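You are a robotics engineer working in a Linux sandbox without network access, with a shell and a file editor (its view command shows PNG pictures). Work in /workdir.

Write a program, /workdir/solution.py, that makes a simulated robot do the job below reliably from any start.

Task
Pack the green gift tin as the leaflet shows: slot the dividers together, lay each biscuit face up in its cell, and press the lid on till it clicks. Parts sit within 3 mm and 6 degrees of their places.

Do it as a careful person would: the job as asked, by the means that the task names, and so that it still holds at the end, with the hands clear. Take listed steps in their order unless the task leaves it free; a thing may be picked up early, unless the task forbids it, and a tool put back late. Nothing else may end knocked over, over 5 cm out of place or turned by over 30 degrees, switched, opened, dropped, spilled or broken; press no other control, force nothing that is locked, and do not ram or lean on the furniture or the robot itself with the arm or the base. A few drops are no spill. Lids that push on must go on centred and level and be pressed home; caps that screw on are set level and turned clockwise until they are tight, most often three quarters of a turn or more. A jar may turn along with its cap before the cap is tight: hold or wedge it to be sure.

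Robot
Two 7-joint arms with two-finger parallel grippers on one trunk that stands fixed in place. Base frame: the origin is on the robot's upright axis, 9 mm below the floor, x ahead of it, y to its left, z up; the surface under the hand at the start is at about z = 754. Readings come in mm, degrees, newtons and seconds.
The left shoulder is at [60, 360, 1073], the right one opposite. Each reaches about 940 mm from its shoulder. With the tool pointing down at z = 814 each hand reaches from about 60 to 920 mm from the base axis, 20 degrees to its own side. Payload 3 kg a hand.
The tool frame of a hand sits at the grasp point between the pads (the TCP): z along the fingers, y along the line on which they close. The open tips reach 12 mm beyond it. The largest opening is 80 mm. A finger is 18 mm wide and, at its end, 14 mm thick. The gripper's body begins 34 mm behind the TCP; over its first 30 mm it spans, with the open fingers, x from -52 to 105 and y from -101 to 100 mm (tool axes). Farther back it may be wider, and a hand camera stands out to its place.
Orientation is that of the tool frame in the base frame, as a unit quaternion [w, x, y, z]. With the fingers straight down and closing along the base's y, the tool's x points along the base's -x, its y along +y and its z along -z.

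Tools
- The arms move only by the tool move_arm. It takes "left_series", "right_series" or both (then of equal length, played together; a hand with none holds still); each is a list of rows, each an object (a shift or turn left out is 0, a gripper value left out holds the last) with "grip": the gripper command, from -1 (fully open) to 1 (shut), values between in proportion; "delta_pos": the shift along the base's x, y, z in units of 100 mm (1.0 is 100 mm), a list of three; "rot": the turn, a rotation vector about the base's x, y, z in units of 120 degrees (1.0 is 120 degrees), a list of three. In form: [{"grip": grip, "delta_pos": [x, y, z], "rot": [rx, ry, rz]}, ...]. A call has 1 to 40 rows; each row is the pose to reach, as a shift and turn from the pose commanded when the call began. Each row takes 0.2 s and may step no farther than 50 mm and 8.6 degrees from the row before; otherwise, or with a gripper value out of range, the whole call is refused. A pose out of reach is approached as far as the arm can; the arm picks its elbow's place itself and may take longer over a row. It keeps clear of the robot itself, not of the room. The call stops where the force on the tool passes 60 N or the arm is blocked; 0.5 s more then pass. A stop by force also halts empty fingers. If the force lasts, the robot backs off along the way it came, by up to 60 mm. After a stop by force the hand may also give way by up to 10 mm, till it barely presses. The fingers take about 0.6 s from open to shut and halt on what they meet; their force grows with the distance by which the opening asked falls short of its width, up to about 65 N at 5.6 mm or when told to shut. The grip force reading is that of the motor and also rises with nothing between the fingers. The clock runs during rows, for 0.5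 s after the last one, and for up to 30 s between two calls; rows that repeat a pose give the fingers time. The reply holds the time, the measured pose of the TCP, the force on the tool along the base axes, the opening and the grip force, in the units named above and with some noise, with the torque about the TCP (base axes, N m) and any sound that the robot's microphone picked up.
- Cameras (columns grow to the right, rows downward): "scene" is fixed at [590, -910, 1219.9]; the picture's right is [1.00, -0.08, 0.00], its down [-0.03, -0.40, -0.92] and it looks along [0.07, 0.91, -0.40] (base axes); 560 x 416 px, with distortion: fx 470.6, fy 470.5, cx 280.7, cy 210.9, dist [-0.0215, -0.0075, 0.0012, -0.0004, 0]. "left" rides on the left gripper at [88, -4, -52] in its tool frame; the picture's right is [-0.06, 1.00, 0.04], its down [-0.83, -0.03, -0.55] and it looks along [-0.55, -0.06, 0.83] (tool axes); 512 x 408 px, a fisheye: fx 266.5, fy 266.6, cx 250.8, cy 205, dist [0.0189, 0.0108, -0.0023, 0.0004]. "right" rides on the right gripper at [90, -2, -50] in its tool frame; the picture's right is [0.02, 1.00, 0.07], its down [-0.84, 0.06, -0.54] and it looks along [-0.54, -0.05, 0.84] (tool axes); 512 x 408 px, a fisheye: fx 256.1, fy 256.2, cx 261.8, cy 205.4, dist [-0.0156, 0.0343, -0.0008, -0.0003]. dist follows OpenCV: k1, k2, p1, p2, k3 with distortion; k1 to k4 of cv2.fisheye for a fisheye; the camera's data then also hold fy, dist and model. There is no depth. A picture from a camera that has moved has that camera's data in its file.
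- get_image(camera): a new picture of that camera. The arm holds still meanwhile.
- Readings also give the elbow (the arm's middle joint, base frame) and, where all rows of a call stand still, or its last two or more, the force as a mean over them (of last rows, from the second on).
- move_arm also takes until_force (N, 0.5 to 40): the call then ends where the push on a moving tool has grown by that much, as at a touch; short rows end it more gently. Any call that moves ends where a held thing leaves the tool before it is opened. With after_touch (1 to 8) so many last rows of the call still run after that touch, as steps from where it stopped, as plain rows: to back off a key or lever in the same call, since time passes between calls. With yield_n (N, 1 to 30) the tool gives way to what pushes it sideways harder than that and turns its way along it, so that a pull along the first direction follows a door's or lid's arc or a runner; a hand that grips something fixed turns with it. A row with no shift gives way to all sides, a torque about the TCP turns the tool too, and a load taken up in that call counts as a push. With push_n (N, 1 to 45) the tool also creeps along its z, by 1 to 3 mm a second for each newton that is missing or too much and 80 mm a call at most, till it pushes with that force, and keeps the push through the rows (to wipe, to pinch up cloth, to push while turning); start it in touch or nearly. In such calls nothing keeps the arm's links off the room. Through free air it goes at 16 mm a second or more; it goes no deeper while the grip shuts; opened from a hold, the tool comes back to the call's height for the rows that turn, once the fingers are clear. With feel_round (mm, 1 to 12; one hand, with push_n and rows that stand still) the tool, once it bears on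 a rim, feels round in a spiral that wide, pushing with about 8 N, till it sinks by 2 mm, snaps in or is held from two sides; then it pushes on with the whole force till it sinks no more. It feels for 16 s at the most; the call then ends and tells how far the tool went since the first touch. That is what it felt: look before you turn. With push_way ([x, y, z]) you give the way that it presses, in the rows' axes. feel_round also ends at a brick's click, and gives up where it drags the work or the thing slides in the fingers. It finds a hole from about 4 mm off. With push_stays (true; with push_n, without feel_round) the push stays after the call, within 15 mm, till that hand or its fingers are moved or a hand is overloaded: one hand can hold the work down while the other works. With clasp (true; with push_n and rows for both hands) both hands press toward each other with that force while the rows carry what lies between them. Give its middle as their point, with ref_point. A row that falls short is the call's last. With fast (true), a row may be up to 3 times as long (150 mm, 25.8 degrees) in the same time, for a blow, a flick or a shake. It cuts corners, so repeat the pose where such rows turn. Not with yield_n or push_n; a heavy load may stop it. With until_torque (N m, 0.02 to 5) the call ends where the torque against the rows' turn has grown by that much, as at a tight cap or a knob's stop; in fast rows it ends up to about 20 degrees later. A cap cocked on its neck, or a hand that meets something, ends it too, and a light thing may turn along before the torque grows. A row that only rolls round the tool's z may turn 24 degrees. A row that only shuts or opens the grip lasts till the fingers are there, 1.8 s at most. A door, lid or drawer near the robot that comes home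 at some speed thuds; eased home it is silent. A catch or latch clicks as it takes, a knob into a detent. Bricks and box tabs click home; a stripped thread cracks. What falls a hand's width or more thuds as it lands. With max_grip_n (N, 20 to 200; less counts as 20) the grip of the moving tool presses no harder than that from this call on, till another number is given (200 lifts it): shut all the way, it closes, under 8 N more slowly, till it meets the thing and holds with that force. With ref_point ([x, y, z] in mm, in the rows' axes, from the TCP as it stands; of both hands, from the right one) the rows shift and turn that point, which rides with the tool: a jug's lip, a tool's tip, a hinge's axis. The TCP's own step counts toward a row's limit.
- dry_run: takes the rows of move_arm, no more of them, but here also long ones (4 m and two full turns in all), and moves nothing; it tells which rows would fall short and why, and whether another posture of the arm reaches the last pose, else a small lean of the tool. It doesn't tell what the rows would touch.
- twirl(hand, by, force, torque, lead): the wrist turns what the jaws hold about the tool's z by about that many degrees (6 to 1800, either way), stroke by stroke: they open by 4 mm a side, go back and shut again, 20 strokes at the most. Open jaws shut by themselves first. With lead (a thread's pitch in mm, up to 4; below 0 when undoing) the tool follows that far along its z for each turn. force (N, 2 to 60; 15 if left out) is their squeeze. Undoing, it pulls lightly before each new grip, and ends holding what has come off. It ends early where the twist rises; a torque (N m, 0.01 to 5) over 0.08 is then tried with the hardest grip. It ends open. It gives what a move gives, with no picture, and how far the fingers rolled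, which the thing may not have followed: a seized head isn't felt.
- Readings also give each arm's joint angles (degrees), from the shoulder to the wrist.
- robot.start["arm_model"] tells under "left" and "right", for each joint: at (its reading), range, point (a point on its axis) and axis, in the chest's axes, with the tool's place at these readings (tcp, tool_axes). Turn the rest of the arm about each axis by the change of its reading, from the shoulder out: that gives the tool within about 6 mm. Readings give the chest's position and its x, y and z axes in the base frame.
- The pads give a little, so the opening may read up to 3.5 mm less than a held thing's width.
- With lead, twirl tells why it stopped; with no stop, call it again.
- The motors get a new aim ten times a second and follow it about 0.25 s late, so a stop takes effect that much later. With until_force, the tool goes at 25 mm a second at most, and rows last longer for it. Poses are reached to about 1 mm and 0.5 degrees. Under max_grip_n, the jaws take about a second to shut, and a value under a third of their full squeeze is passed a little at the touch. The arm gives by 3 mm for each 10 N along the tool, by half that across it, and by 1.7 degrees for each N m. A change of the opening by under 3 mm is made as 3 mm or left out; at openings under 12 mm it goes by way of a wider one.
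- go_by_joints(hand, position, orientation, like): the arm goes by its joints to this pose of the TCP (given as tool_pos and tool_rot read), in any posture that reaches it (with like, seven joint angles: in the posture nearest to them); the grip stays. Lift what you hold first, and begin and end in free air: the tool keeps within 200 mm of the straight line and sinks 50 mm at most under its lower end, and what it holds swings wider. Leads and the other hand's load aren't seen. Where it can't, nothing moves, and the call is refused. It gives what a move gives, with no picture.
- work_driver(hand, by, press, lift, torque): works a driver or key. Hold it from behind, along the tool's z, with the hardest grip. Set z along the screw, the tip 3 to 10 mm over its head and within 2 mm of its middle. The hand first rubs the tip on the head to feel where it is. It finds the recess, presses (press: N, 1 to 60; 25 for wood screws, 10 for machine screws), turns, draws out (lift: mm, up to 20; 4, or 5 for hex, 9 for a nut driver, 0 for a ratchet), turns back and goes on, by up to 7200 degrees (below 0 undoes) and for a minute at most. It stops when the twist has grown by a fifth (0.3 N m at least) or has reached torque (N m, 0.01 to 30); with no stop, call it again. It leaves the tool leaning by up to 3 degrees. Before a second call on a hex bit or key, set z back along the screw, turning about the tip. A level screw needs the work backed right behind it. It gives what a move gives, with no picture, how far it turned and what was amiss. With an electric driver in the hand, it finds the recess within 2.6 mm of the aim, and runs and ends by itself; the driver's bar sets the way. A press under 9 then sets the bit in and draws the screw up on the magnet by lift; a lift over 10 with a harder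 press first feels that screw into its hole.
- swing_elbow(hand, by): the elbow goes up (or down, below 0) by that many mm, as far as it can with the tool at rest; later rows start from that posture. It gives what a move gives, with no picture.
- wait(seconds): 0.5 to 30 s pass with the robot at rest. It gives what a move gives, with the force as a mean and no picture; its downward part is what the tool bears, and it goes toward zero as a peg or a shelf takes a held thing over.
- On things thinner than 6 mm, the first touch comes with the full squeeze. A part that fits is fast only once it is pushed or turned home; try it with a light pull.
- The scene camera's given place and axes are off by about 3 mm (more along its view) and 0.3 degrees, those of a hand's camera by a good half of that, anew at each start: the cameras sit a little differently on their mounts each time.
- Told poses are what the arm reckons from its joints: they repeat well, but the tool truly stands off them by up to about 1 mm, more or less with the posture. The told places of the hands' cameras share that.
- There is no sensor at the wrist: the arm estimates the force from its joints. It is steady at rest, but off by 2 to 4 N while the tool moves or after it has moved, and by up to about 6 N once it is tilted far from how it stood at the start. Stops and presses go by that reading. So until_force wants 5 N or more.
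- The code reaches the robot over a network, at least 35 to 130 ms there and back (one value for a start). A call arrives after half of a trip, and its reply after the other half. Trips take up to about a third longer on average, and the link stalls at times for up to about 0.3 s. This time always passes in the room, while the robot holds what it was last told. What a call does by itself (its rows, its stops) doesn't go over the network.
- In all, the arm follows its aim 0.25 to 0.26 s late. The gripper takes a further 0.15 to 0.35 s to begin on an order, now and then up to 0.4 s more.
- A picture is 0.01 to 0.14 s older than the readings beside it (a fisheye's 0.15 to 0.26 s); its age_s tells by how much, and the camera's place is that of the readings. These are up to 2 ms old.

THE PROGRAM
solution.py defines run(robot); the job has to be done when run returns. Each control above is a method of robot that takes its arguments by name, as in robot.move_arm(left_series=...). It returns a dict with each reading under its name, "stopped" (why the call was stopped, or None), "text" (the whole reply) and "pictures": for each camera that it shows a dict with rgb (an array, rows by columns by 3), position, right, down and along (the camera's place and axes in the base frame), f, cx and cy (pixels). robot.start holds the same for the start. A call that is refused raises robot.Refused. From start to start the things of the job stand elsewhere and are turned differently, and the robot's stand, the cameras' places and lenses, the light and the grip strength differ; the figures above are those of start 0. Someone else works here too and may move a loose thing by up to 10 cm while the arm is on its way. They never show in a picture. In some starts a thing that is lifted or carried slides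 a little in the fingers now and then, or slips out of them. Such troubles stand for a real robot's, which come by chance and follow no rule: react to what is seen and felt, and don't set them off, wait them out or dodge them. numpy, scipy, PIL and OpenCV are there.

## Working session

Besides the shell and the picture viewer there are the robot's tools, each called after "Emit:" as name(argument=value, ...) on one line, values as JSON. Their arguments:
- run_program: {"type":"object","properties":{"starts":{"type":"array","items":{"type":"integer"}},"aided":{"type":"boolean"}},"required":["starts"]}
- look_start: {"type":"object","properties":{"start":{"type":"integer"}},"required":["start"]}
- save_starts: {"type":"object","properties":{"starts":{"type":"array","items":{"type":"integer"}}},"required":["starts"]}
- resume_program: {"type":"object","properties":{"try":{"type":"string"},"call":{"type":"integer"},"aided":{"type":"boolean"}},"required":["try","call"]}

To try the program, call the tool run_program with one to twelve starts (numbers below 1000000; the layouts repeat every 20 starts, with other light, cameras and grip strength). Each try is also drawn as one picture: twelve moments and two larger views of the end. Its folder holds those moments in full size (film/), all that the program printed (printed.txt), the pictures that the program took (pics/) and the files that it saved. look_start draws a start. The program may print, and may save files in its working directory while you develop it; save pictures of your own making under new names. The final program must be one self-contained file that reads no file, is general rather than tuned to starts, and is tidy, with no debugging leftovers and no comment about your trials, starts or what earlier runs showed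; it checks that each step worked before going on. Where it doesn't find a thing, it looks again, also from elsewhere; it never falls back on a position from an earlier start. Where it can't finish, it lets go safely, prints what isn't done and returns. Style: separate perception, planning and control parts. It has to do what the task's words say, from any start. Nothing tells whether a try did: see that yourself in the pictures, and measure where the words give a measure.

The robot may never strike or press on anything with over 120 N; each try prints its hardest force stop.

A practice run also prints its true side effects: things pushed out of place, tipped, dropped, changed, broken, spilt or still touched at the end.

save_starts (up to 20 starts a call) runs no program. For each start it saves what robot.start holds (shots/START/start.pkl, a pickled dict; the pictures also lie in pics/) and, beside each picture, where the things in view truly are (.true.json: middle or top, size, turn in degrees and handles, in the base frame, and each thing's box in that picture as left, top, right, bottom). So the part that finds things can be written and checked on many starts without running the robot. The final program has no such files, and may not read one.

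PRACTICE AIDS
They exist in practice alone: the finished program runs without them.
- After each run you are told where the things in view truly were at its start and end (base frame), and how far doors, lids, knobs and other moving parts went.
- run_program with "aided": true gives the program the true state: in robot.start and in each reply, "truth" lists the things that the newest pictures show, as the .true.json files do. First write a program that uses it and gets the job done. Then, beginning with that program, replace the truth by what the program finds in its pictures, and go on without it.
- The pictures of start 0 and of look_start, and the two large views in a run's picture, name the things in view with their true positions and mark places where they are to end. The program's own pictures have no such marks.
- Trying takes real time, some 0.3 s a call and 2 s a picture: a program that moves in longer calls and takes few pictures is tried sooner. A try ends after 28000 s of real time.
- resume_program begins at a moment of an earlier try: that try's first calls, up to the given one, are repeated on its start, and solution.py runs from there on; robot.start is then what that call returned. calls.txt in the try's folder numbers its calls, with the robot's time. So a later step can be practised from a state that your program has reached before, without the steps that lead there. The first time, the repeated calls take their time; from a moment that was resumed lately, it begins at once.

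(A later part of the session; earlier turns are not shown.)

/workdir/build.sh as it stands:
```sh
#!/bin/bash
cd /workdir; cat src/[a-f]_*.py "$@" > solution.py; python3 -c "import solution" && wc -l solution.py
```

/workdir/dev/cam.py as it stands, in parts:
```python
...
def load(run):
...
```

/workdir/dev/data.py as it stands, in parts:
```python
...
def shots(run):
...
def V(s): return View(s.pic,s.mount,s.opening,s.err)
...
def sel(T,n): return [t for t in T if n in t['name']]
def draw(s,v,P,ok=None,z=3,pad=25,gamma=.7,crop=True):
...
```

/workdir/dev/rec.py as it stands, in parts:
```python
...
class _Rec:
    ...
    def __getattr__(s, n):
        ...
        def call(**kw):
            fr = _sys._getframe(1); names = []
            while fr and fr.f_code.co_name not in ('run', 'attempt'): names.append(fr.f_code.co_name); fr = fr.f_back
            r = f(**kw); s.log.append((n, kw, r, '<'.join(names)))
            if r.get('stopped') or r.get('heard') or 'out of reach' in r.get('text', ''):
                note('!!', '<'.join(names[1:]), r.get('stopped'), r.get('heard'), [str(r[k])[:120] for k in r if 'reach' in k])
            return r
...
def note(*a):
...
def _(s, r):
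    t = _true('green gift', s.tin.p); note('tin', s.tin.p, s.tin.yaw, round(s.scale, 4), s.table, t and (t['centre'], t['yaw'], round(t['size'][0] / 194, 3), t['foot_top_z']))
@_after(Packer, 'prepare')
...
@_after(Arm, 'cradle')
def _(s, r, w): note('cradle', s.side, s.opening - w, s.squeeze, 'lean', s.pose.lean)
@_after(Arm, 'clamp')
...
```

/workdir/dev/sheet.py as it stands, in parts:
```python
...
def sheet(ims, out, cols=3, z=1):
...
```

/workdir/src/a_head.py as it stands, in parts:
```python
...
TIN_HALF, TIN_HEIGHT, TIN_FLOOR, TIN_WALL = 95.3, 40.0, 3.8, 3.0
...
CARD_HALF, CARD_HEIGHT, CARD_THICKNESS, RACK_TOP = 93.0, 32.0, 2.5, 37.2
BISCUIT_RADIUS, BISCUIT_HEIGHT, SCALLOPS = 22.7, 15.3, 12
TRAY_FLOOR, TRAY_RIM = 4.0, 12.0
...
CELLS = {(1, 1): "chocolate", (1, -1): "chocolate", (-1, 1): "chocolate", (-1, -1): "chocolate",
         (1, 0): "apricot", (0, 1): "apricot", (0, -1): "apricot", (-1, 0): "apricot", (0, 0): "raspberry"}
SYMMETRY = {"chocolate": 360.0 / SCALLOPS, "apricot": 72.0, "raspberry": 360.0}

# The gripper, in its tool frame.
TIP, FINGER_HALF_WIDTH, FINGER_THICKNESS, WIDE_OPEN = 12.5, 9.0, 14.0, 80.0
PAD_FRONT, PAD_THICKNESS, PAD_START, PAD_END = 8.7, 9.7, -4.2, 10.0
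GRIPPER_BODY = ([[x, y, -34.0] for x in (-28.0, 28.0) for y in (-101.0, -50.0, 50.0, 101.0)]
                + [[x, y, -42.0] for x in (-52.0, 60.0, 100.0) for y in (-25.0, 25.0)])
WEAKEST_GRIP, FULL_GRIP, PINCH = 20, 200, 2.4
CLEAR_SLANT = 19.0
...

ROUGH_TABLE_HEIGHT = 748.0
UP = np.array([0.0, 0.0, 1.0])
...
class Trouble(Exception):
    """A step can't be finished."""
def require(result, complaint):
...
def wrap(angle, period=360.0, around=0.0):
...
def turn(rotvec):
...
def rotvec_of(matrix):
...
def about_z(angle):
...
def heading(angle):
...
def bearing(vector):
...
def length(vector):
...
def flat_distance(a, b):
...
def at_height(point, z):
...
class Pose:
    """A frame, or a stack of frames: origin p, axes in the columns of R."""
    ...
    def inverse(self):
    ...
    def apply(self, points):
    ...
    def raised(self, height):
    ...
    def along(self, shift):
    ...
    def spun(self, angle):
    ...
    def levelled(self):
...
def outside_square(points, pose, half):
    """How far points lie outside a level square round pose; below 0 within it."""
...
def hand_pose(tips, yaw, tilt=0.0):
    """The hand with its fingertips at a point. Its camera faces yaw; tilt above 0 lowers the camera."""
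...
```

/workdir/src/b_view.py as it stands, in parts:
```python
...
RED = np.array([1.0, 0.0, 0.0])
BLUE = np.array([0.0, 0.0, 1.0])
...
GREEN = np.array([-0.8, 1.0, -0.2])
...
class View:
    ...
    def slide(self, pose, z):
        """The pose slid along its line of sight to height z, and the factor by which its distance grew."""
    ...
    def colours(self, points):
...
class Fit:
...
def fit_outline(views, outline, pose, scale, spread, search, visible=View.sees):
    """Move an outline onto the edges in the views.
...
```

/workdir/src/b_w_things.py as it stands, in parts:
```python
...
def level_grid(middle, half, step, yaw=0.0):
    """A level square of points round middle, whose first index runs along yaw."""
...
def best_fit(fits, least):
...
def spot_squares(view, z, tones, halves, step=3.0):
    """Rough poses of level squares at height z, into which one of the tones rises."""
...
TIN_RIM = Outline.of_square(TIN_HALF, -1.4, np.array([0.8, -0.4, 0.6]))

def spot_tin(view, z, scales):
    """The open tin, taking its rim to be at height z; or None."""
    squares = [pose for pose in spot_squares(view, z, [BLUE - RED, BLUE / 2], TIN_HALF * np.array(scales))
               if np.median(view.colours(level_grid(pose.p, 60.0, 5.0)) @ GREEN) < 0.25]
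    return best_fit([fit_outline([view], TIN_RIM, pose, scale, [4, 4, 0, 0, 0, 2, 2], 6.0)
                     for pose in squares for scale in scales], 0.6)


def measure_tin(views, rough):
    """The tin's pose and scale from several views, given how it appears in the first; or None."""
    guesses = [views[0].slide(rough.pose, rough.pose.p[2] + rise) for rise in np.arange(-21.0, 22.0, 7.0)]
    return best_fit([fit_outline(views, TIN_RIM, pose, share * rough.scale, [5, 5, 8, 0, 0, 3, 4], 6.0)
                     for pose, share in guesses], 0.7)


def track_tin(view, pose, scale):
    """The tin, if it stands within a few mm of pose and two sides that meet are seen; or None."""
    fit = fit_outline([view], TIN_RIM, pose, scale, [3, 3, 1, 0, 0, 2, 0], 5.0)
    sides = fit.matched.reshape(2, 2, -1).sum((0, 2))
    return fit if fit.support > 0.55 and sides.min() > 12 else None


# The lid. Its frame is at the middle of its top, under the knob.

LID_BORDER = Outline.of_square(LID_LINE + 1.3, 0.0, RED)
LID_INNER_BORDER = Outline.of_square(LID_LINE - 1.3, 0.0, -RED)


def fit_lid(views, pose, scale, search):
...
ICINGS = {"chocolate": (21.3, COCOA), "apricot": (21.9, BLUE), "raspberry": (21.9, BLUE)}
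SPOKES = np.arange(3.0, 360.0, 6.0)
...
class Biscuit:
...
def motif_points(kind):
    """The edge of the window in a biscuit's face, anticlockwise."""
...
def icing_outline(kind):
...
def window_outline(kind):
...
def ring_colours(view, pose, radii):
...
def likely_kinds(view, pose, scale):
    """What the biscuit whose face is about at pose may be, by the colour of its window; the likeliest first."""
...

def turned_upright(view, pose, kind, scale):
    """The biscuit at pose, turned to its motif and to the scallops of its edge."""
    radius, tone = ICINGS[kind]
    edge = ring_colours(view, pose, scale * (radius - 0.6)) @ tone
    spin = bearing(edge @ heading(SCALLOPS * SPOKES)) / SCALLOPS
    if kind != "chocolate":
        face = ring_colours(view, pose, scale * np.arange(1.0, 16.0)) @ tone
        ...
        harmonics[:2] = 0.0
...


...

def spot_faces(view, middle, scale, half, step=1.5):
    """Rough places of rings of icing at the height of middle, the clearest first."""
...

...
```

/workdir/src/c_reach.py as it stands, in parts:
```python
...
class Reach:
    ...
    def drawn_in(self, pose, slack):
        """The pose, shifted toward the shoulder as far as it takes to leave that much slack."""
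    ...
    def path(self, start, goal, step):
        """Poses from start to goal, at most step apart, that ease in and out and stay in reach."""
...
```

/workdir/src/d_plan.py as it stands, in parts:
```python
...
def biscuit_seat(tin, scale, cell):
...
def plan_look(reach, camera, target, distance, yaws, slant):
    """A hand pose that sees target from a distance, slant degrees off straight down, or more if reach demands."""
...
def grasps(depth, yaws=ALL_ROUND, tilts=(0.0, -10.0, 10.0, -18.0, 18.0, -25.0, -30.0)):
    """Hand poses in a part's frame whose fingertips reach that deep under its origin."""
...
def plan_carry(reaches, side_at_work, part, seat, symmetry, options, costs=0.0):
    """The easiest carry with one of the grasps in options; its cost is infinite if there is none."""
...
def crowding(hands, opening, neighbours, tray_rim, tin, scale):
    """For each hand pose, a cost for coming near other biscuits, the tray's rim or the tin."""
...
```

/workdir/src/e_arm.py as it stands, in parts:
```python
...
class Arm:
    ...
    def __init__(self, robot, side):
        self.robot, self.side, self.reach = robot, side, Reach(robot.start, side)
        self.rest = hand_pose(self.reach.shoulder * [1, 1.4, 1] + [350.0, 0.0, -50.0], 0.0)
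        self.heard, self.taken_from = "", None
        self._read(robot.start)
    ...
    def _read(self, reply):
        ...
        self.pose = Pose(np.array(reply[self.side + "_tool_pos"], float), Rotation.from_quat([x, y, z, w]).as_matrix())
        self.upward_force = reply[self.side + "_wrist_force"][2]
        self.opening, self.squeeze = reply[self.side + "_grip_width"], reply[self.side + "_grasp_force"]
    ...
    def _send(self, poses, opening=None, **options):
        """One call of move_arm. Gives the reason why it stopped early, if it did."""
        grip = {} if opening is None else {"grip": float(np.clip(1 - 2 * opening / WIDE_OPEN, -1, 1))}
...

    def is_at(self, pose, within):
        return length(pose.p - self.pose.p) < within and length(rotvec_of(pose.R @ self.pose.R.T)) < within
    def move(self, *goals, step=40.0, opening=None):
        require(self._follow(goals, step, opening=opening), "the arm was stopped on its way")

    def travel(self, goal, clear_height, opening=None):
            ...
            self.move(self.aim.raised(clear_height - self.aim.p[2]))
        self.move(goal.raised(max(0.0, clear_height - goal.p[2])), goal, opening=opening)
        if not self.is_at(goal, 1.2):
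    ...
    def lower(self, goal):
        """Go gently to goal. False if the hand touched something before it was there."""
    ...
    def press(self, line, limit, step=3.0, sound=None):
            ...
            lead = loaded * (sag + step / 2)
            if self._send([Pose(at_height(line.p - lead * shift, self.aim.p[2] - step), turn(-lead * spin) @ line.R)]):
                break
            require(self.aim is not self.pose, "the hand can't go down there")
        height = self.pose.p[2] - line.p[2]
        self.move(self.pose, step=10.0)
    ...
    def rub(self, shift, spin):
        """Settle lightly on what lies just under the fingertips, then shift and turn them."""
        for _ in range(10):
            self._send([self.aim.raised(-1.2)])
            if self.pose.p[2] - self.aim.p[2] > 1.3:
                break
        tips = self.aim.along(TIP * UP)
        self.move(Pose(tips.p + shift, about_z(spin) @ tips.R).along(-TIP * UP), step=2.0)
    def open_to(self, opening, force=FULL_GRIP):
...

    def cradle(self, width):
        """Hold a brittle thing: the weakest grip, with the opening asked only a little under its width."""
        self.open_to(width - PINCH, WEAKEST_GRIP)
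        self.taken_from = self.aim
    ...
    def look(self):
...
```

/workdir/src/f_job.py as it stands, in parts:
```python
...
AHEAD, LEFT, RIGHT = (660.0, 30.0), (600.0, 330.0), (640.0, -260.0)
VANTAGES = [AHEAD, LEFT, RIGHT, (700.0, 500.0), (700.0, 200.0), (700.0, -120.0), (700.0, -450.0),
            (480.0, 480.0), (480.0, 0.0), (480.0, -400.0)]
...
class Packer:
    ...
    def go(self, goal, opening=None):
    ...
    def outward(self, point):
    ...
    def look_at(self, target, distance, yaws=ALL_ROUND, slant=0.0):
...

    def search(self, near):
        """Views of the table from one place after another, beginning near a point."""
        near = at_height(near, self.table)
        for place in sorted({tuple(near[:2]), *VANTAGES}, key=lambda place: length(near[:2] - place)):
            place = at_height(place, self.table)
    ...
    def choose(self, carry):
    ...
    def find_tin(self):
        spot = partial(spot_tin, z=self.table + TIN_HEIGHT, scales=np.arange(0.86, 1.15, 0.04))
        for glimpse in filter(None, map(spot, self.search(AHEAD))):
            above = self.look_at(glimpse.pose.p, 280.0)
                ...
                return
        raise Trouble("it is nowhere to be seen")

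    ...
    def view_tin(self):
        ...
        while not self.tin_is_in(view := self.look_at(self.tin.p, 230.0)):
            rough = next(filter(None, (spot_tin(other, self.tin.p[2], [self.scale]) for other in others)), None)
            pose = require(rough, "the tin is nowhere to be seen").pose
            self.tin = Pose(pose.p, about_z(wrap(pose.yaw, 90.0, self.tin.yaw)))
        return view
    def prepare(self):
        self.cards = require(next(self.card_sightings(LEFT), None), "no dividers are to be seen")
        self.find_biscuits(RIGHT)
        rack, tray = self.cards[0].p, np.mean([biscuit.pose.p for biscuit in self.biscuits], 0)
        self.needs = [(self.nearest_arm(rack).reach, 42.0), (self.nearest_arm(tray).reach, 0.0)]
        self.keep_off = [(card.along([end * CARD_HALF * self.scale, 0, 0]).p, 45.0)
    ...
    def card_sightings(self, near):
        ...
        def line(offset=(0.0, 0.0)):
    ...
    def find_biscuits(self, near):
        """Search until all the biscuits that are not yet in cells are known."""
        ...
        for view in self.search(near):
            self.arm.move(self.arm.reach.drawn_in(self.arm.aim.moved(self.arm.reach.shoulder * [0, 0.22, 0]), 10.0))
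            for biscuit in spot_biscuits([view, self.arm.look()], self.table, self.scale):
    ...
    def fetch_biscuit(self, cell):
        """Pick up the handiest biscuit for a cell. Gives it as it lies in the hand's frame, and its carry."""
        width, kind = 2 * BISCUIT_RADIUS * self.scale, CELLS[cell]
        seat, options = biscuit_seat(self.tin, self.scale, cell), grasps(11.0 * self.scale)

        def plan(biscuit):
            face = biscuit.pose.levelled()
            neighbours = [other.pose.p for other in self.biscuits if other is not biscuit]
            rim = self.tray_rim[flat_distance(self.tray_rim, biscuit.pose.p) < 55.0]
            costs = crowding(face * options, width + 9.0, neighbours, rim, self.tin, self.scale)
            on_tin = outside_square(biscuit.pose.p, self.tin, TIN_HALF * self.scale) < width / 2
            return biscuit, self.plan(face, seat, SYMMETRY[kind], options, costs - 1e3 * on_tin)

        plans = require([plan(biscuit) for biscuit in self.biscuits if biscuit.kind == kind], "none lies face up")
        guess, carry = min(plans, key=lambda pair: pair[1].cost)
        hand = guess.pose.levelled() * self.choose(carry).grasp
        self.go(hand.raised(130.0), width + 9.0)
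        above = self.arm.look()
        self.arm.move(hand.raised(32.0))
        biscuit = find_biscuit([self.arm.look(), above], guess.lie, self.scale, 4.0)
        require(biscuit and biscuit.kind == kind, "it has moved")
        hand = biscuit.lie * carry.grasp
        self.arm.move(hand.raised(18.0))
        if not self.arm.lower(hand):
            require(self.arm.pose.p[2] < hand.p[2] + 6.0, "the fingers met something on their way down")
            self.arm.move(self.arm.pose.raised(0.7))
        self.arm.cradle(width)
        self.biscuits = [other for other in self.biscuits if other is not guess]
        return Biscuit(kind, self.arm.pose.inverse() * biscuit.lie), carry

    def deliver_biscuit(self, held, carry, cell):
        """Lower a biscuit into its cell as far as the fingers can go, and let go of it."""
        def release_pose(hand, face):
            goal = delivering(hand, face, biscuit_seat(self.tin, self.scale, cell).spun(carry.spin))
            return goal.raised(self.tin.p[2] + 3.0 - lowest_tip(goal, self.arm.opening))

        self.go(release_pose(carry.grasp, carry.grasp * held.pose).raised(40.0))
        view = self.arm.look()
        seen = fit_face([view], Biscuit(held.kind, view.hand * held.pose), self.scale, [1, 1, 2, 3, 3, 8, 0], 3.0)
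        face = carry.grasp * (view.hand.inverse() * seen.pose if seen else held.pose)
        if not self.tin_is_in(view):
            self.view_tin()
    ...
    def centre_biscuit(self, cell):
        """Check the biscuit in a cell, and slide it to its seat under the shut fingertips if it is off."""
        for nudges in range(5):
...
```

View /tmp/a.png

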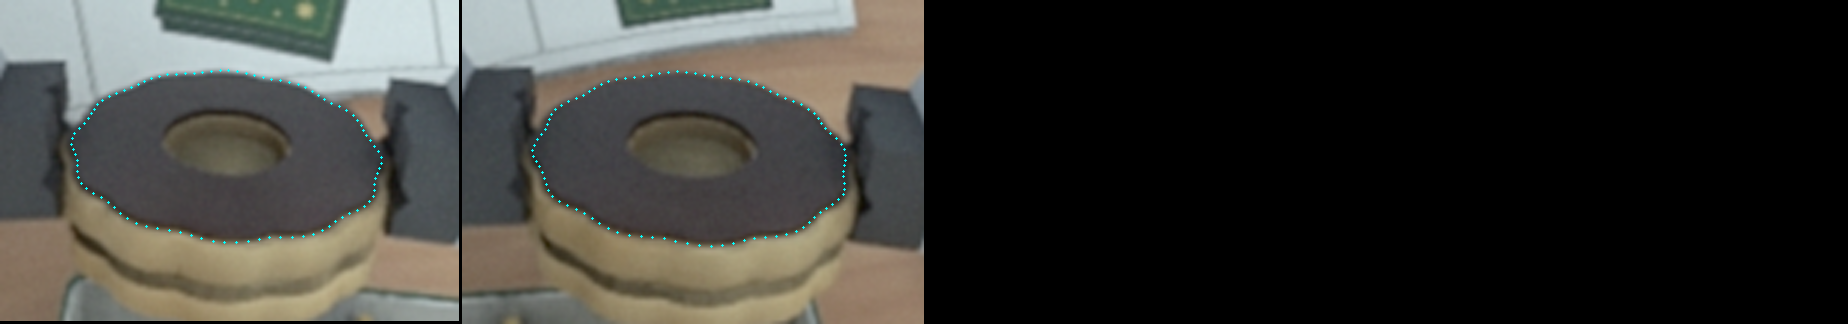

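```bash
cd /workdir && cat > dev/t9.py <<'E'
exec(open('/workdir/dev/data.py').read())
SC=pickle.load(open('dev/sc.pkl','rb')); ims=[]
for run in ['024_start205','024_start200','024_start212','024_start217','024_start218']:
    sc=SC[int(run.split('start')[1])%20]; S=shots(run)
    for k,s in enumerate(S):
        if not s.stack.startswith('look<deliver'): continue
        t=min(sel(s.truth,'biscuit'),key=lambda t:flat_distance(t['centre'],s.hand.p)); kind=t['name'].split()[0]
        if kind[0]!='c': continue
        pose=Pose(at_height(t['centre'],t['foot_top_z'][1]),about_z(t['yaw'])); v=V(s); O=window_outline(kind)+icing_outline(kind); e=[]
        for d in (0,7,-7):
            f=fit_outline([v],O,pose.spun(d),sc,[1,1,2,3,3,8,0],3.); e.append(round(float(wrap(f.pose.yaw-t['yaw']))))
        print(run,e,round(f.support,2),f.matched[:60].sum(),f.seen[:60].sum(),f.pose.p-pose.p,round(float(s.hand.lean)))
        ims.append(draw(s,v,f.pose.apply(sc*O.points)[f.seen>0],f.matched[f.seen>0]))
sheet(ims,'/tmp/a.png',5)
E
python3 dev/t9.py
```

```text
024_start205 [0, 0, -1] 0.51 5 60 [-0.14  0.21 -1.63] 18
024_start200 [0, 1, -1] 0.6 29 60 [ 0.1  -0.97 -1.49] 10
024_start200 [1, 3, -1] 0.5 5 60 [-0.13  0.22 -0.65] 18
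024_start200 [-1, -1, -1] 0.79 37 60 [ 0.2   0.88 -0.93] 0
024_start200 [0, 0, -1] 0.8 38 60 [ 0.17  0.92 -0.55] 0
024_start212 [0, 0, 0] 0.76 34 60 [-0.14  0.54 -1.31] 0
024_start212 [0, 1, 0] 0.76 34 60 [ 0.41  0.13 -0.48] 0
024_start212 [1, 2, 1] 0.62 19 60 [ 0.09  0.06 -1.29] 18
024_start212 [-1, -1, -2] 0.75 35 60 [ 0.07  0.09 -1.36] 0
024_start217 [0, 0, 0] 0.61 31 60 [ 0.61 -0.29 -1.95] 0
024_start217 [1, 1, 0] 0.5 17 60 [ 0.19  0.5  -0.85] 10
024_start217 [1, -1, 0] 0.73 32 60 [ 0.31  0.63 -1.69] 10
024_start217 [1, 2, 1] 0.72 31 60 [ 0.02  0.21 -1.52] 0
024_start218 [0, 0, 0] 0.69 26 60 [ 0.37  1.01 -1.79] 0
024_start218 [-1, -1, -1] 0.63 23 60 [ 0.64  0.38 -1.54] 0
024_start218 [0, 0, 0] 0.68 25 60 [-0.15  0.27 -0.94] 0
024_start218 [0, 0, 0] 0.69 26 60 [ 0.51  0.28 -0.82] 0
```

View /tmp/a.png

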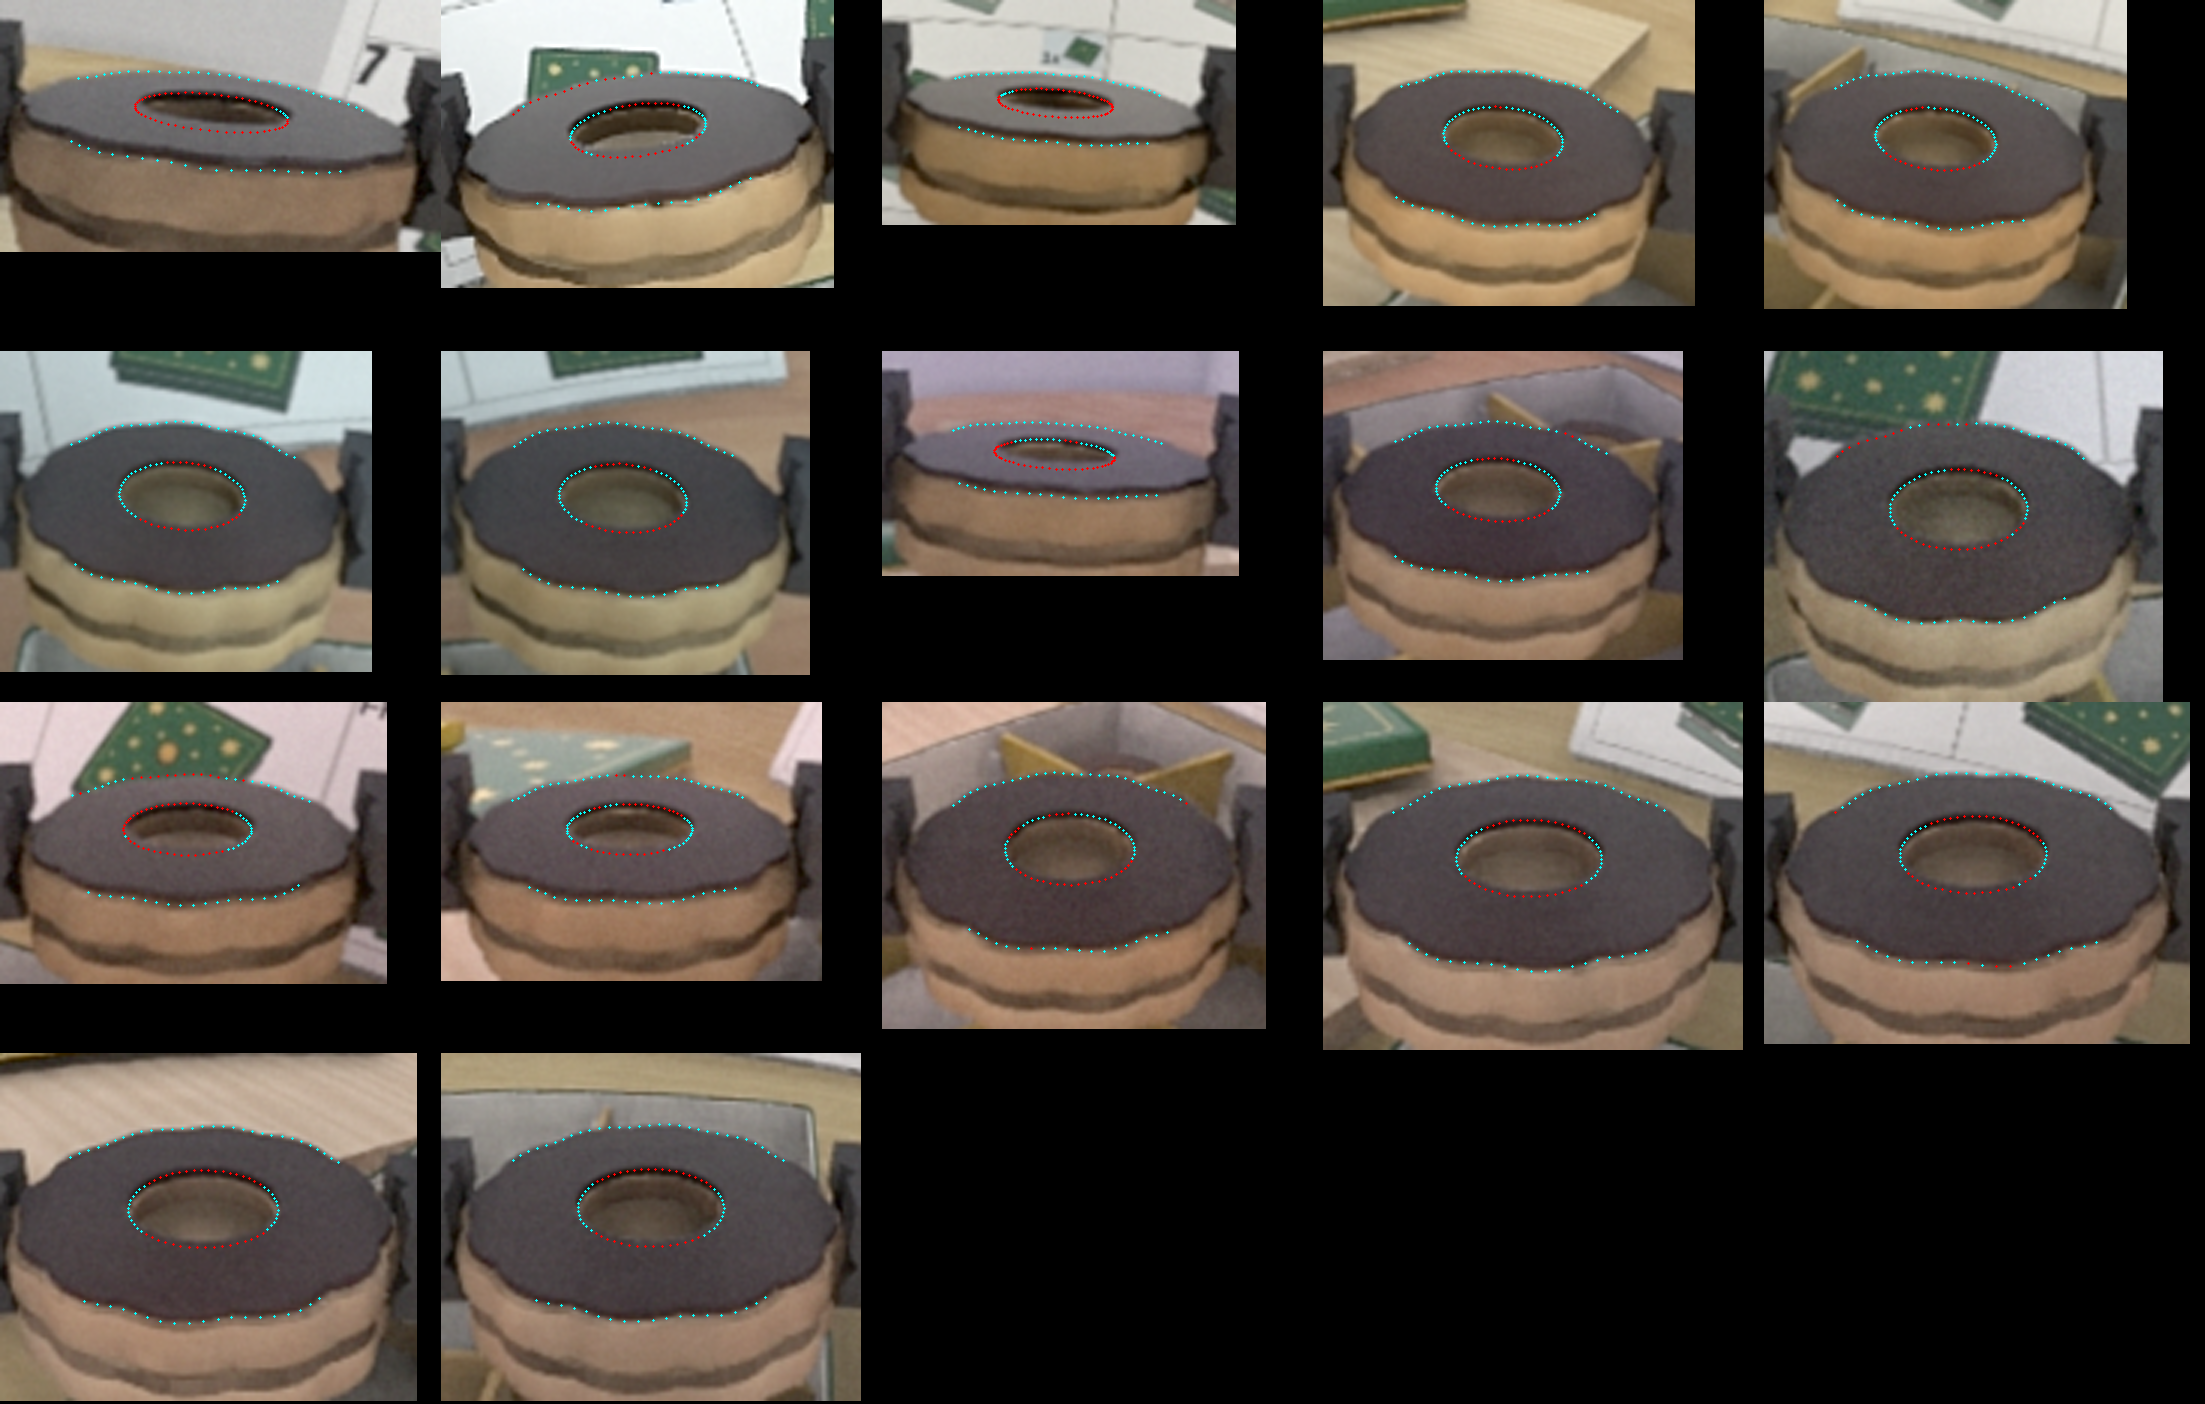

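```bash
cd /workdir && cp -r src /tmp/src_bak && python3 - <<'E'
import re
def sub(f,a,b):
    s=open('src/'+f).read(); assert s.count(a)==1,(f,a,s.count(a)); open('src/'+f,'w').write(s.replace(a,b))
def between(f,a,z,b):
    s=open('src/'+f).read(); i=s.index(a); j=s.index(z,i); open('src/'+f,'w').write(s[:i]+b+s[j:])
open('dev/ed.py','w').write('''def sub(f,a,b):
    s=open('/workdir/src/'+f).read(); assert s.count(a)==1,(f,a,s.count(a)); open('/workdir/src/'+f,'w').write(s.replace(a,b))
def between(f,a,z,b):
    s=open('/workdir/src/'+f).read(); i=s.index(a); j=s.index(z,i); open('/workdir/src/'+f,'w').write(s[:i]+b+s[j:])
''')
H,T,A,J='a_head.py','b_w_things.py','e_arm.py','f_job.py'
sub(H,'22.7, 15.3, 12','22.75, 15.3, 12')
sub(H,'WEAKEST_GRIP, FULL_GRIP, PINCH = 20, 200, 2.4','WEAKEST_GRIP, FULL_GRIP = 20, 200')
sub(H,'''"raspberry": 360.0}
''','''"raspberry": 360.0}

# Biscuits are brittle, so they are taken where their width is known best: across corners of their edge.
# For each kind: the angle between such grips, and how far under the width the fingers are told to go.
HOLDS = {"chocolate": (30.0, 2.0), "apricot": (22.5, 1.9), "raspberry": (22.5, 1.9)}
''')
between(T,'def spot_tin(','def track_tin(','''def spot_tin(view, z, scales):
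    """What may be the open tin, taking its rim to be at height z; the clearest first."""
    squares = [pose for pose in spot_squares(view, z, [BLUE - RED, BLUE / 2], TIN_HALF * np.array(scales))
               if np.median(view.colours(level_grid(pose.p, 60.0, 5.0)) @ GREEN) < 0.25]
    fits = [best_fit([fit_outline([view], TIN_RIM, pose, scale, [4, 4, 0, 0, 0, 2, 2], 6.0) for scale in scales], 0.6)
            for pose in squares]
    return sorted(filter(None, fits), key=lambda fit: -fit.support)


def measure_tin(views, sightings):
    """The tin's pose and scale from several views, given how it may appear in the first; or None."""
    guesses = [(*views[0].slide(rough.pose, rough.pose.p[2] + rise), rough.scale)
               for rough in sightings for rise in np.arange(-21.0, 22.0, 7.0)]
    return best_fit([fit_outline(views, TIN_RIM, pose, share * scale, [5, 5, 8, 0, 0, 3, 4], 6.0)
                     for pose, share, scale in guesses], 0.78)


def gauge_tin(views, pairs, fit):
    """The fit of the tin to views, with its scale checked by pairs of views that differ only by a shift.

    What such a pair gives does not depend on how the camera sits on the hand.
    """
    gauges = [fit_outline(pair, TIN_RIM, fit.pose, fit.scale, [5, 5, 8, 0, 0, 3, 4], 4.0) for pair in pairs]
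    scale = np.mean([fit.scale] + 2 * [gauge.scale for gauge in gauges if abs(gauge.scale / fit.scale - 1) < 0.02])
    return fit_outline(views, TIN_RIM, fit.pose, scale, [3, 3, 3, 0, 0, 2, 0], 3.0)


''')
between(T,'def turned_upright(','def spot_faces(','''def scallop_turn(view, pose, kind, scale):
    """The turn from pose that puts the nearest scallop of the biscuit's edge on its x."""
    radius, tone = ICINGS[kind]
    return bearing(ring_colours(view, pose, scale * (radius - 0.6)) @ tone @ heading(SCALLOPS * SPOKES)) / SCALLOPS


def motif_turn(view, pose, kind, scale):
    """A turn from pose that sets the biscuit's motif upright."""
    if kind == "chocolate":
        return scallop_turn(view, pose, kind, scale)
    face = ring_colours(view, pose, scale * np.arange(1.0, 16.0)) @ ICINGS[kind][1]
    face = np.median(face[-2:]) - face
    window = np.clip(2 * face / max(np.median(face[:5]), 0.2), 0, 1).sum(0)
    harmonics = np.fft.rfft(window) * np.conj(np.fft.rfft(length(motif_points(kind))))
    harmonics[:2] = 0.0
    return np.argmax(np.fft.irfft(harmonics, 360))


def squared_up(view, pose, kind, scale):
    """The biscuit at pose, in that one of its upright turns which has a scallop on its x."""
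    uprights = np.arange(0.0, 360.0, SYMMETRY[kind])
    misses = np.abs(wrap(uprights - scallop_turn(view, pose, kind, scale), 360.0 / SCALLOPS))
    return Biscuit(kind, pose.spun(uprights[misses.round(1).argmin()]))


def fit_face(views, biscuit, scale, spread, search):
    """A biscuit's pose, moved onto the edges in the views, and how well they bear out its icing and its window."""
    icing = icing_outline(biscuit.kind)
    fit = fit_outline(views, icing + window_outline(biscuit.kind), biscuit.pose, scale, spread, search)
    parts = slice(len(icing.points)), slice(len(icing.points), None)
    return fit.pose, *(Fit(fit.pose, scale, fit.seen[part], fit.matched[part]).support for part in parts)


def find_biscuit(views, pose, scale, search):
    """Whichever biscuit lies face up within search mm of pose, or None. Several views also give its height."""
    view, free = views[-1], 3.0 * (len(views) > 1)
    for kind in likely_kinds(view, pose, scale):
        face = fit_outline(views, icing_outline(kind), pose, scale, [search, search, free, 0, 0, 0, 0], search).pose
        rough = squared_up(view, face.spun(motif_turn(view, face, kind, scale)), kind, scale)
        face, icing, window = fit_face(views, rough, scale, [1, 1, *[free] * 3, 2, 2], 1.5)
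        if 0.6 * icing + 0.4 * window > 0.65 and window > 0.45:
            return squared_up(view, face, kind, scale)
    return None


def track_held_biscuit(view, held, scale):
    """How a biscuit lies between the fingers now, given how it lay when taken; both in the hand's frame."""
    face, icing, _ = fit_face([view], Biscuit(held.kind, view.hand * held.pose), scale, [1, 1, 2, 3, 3, 8, 0], 3.0)
    return view.hand.inverse() * face if icing > 0.5 else held.pose


''')
sub(A,'''        self.rest = hand_pose(self.reach.shoulder * [1, 1.4, 1] + [350.0, 0.0, -50.0], 0.0)
''','''        self.rest = hand_pose(self.reach.shoulder * [1, 1.15, 1] + [350.0, 0.0, -50.0], 0.0)
''')
sub(A,'''        self.upward_force = reply''','''        self.joints = reply[self.side + "_joint angles"]
        self.upward_force = reply''')
between(A,'        """One call of move_arm.','    def is_at(','''        """One call of move_arm. True if it ended early."""
        grip = {} if opening is None else {"grip": float(np.clip(1 - 2 * opening / WIDE_OPEN, -1, 1))}
        rows = [{"delta_pos": ((pose.p - self.aim.p) / 100).tolist(),
                 "rot": (rotvec_of(pose.R @ self.aim.R.T) / 120).tolist(), **grip} for pose in poses]
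        reply = self.robot.move_arm(**{self.side + "_series": rows}, **options)
        self._read(reply)
        fell_short = bool(reply["stopped"]) or "out of reach" in reply["text"]
        self.aim = self.pose if fell_short else poses[-1]
        if "left the tool" in (reply["stopped"] or ""):
            self.taken_from = None
            raise Trouble("it left the fingers")
        return fell_short

    def _follow(self, goals, step, **options):
        poses = [pose for start, goal in zip([self.aim, *goals], goals) for pose in self.reach.path(start, goal, step)]
        poses.append(poses[-1])
        return not any(self._send(poses[first:first + 40], **options) for first in range(0, len(poses), 40))

    def _straighten(self):
        """Undo the elbow's drift to the side, which would take it toward walls and the shoulder to its stops."""
        if abs(self.joints[2]) > 40.0:
            with suppress(self.robot.Refused):
                self._read(self.robot.swing_elbow(hand=self.side, by=200))
                self.aim = self.pose
        if abs(self.joints[2]) > 100.0:
            ahead = hand_pose(self.reach.shoulder + [540.0, 0.0, -20.0], 0.0)
            self.move(ahead)
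            x, y, z, w = Rotation.from_matrix(ahead.R).as_quat()
            self._read(self.robot.go_by_joints(hand=self.side, position=ahead.p.tolist(), orientation=[w, x, y, z],
                                               like=EASY_POSTURE))
            self.aim = self.pose

''')
sub(H,'''ROUGH_TABLE_HEIGHT =''','''EASY_POSTURE = [0.0, 0.0, 0.0, 120.0, 0.0, 60.0, 0.0]
ROUGH_TABLE_HEIGHT =''')
sub(A,'''        require(self._follow(goals, step, opening=opening), "the arm was stopped on its way")''','''        arrived = self._follow(goals, step, opening=opening) or self.is_at(goals[-1], 6.0)
        require(arrived, "the arm was stopped on its way")''')
sub(A,'''        self.move(goal.raised(max(0.0, clear''','''        self._straighten()
        self.move(goal.raised(max(0.0, clear''')
sub(A,'''            if self._send([Pose(at_height(line.p - lead * shift, self.aim.p[2] - step), turn(-lead * spin) @ line.R)]):
                break
            require(self.aim is not self.pose, "the hand can't go down there")
''','''            if self._send([Pose(at_height(line.p - lead * shift, self.aim.p[2] - step), turn(-lead * spin) @ line.R)]):
                break
''')
between(A,'        for _ in range(10):\n            self._send([self.aim.raised(-1.2)])','        tips = self','''        forces = [self.upward_force]
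        while len(forces) < 15 and self.upward_force < np.median(forces) + 2.2:
            self._send([self.aim.raised(-0.6)])
            forces.append(self.upward_force)
''')
between(J,'VANTAGES =','TRIES =','''VANTAGES = [AHEAD, LEFT, RIGHT, (720.0, 380.0), (700.0, 200.0), (700.0, -120.0), (700.0, -400.0),
            (480.0, 380.0), (480.0, 0.0), (480.0, -380.0)]
''')
sub(J,'''    def search(self, near):
        """Views of the table from one place after another, beginning near a point."""
        near = at_height(near, self.table)
''','''    def look_twice(self, arm, target):
        """Two views of target from either side, between which the hand doesn't turn."""
        self.arm, views = arm, []
        hand = plan_look(arm.reach, arm.mount.p, target, 200.0, [self.outward(target)], CLEAR_SLANT)
        for aside in (-110.0, 110.0):
            self.go(arm.reach.drawn_in(hand.along([0.0, aside, 0.0]), 12.0), WIDE_OPEN)
            views.append(arm.look())
        return views

    def search(self, near):
        """Views of the table from one place after another, beginning near a point."""
        near = at_height(np.clip(near[:2], np.min(VANTAGES, 0), np.max(VANTAGES, 0)), self.table)
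''')
between(J,'        for glimpse in filter(None, map(spot','        raise Trouble("it is nowhere','''        for glimpses in filter(None, map(spot, self.search(AHEAD))):
            views = [self.look_at(glimpses[0].pose.p, 280.0)]
            sightings = spot(views[0])
            if not sightings:
                continue
            middle = sightings[0].pose.p
            views += [self.look_at(middle, 170.0, [self.outward(middle) + veer], 27.0) for veer in (-80.0, 80.0, 0.0)]
            fit = measure_tin(views, sightings)
            if fit:
                arms = sorted(self.arms.values(), key=lambda arm: arm is not self.arm)
                fit = gauge_tin(views, [self.look_twice(arm, fit.pose.p) for arm in arms], fit)
                self.tin, self.scale = Pose(fit.pose.p, about_z(wrap(fit.pose.yaw, 90.0))), fit.scale
                self.table, self.mishap_at = self.tin.p[2] - TIN_HEIGHT * self.scale, None
                return
''')
sub(J,'''            rough = next(filter(None, (spot_tin(other, self.tin.p[2], [self.scale]) for other in others)), None)
            pose = require(rough, "the tin is nowhere to be seen").pose
''','''            sightings = next(filter(None, (spot_tin(other, self.tin.p[2], [self.scale]) for other in others)), None)
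            pose = require(sightings, "the tin is nowhere to be seen")[0].pose
''')
sub(J,'''        self.cards = require(next(self.card_sightings(LEFT), None), "no dividers are to be seen")
        self.find_biscuits(RIGHT)
''','''        self.find_biscuits(RIGHT)
        self.cards = require(next(self.card_sightings(LEFT), None), "no dividers are to be seen")
''')
sub(J,'self.arm.reach.shoulder * [0, 0.22, 0]','self.arm.reach.shoulder * [0, -0.22, 0]')
between(J,'        width, kind = 2 * BISCUIT_RADIUS','    def deliver_biscuit','''        width, kind = 2 * BISCUIT_RADIUS * self.scale, CELLS[cell]
        spacing, pinch = HOLDS[kind]
        seat, options = biscuit_seat(self.tin, self.scale, cell), grasps(11.0 * self.scale, np.arange(0, 360, spacing))

        def plan(biscuit):
            face = biscuit.pose.levelled()
            neighbours = [other.pose.p for other in self.biscuits if other is not biscuit]
            rim = self.tray_rim[flat_distance(self.tray_rim, biscuit.pose.p) < 55.0]
            costs = crowding(face * options, width + 9.0, neighbours, rim, self.tin, self.scale)
            on_tin = outside_square(biscuit.pose.p, self.tin, TIN_HALF * self.scale) < width / 2
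            return biscuit, self.plan(face, seat, SYMMETRY[kind], options, costs - 1e3 * on_tin)

        plans = require([plan(biscuit) for biscuit in self.biscuits if biscuit.kind == kind], "none lies face up")
        guess, carry = min(plans, key=lambda pair: pair[1].cost)
        biscuit = self.approach_biscuit(guess, self.choose(carry).grasp, width + 9.0)
        arm, face = self.arm, biscuit.pose.levelled()
        detours = length(rotvec_of((face * options).R @ arm.aim.R.T))
        carry = self.choose(plan_carry({arm.side: arm.reach}, arm.side, face, seat, SYMMETRY[kind], options, detours))
        hand = biscuit.lie * carry.grasp
        arm.move(hand.raised(18.0))
        if not arm.lower(hand):
            require(arm.pose.p[2] < hand.p[2] + 6.0, "the fingers met something on their way down")
            arm.move(arm.pose.raised(0.7))
        arm.cradle(width - pinch)
        self.biscuits = [other for other in self.biscuits if other is not guess]
        return Biscuit(kind, arm.pose.inverse() * biscuit.lie), carry

    def approach_biscuit(self, guess, grasp, opening):
        """Come down over a biscuit, and measure it from two views on the way."""
        hand = guess.pose.levelled() * grasp
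        self.go(hand.raised(130.0), opening)
        above = self.arm.look()
        self.arm.move(hand.raised(32.0))
        biscuit = find_biscuit([self.arm.look(), above], guess.lie, self.scale, 4.0)
        require(biscuit and biscuit.kind == guess.kind, "it has moved")
        return biscuit

''')
sub(J,'''        seen = fit_face([view], Biscuit(held.kind, view.hand * held.pose), self.scale, [1, 1, 2, 3, 3, 8, 0], 3.0)
        face = carry.grasp * (view.hand.inverse() * seen.pose if seen else held.pose)
''','''        face = carry.grasp * track_held_biscuit(view, held, self.scale)
''')
sub(A,'''    def cradle(self, width):
        """Hold a brittle thing: the weakest grip, with the opening asked only a little under its width."""
        self.open_to(width - PINCH, WEAKEST_GRIP)''','''    def cradle(self, opening):
        """Hold a brittle thing with the weakest grip, at an opening only a little under its width."""
        self.open_to(opening, WEAKEST_GRIP)''')
sub(J,'under the shut fingertips if','under the fingertips if')
sub(J,'''            face = biscuit.pose.levelled()
            hand = face * self.choose(self.plan(face, face, 360.0, grasps(0.0))).grasp
            self.go(hand.raised(45.0), 0.0)
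            self.arm.open_to(0.0)
            self.arm.move(hand.raised(5.0))
''','''            face, touches = biscuit.pose.levelled(), grasps(0.0)
            hand = face * self.choose(self.plan(face, face, 360.0, touches, 2.0 * touches.lean)).grasp
            self.go(hand.raised(45.0), 16.0 * self.scale)
            self.arm.move(hand.raised(4.5), step=10.0)
''')
E
python3 - <<'E'
s=open('/workdir/dev/rec.py').read()
s=s.replace("round(s.scale, 4), s.table","'%.4f' % s.scale, s.table").replace("s.opening - w, s.squeeze","'over ask', s.opening - w, s.squeeze")
s=s.replace("            if r.get('stopped') or","            if n in ('swing_elbow', 'go_by_joints'): note(n, kw['hand'], [l[2][kw['hand'] + '_joint angles'][:3] for l in s.log if 'time_s' in l[2] and 'left_elbow' in l[2]][-2:])\n            if r.get('stopped') or")
open('/workdir/dev/rec.py','w').write(s)
E
./build.sh dev/rec.py
```

```text
1442 solution.py
```

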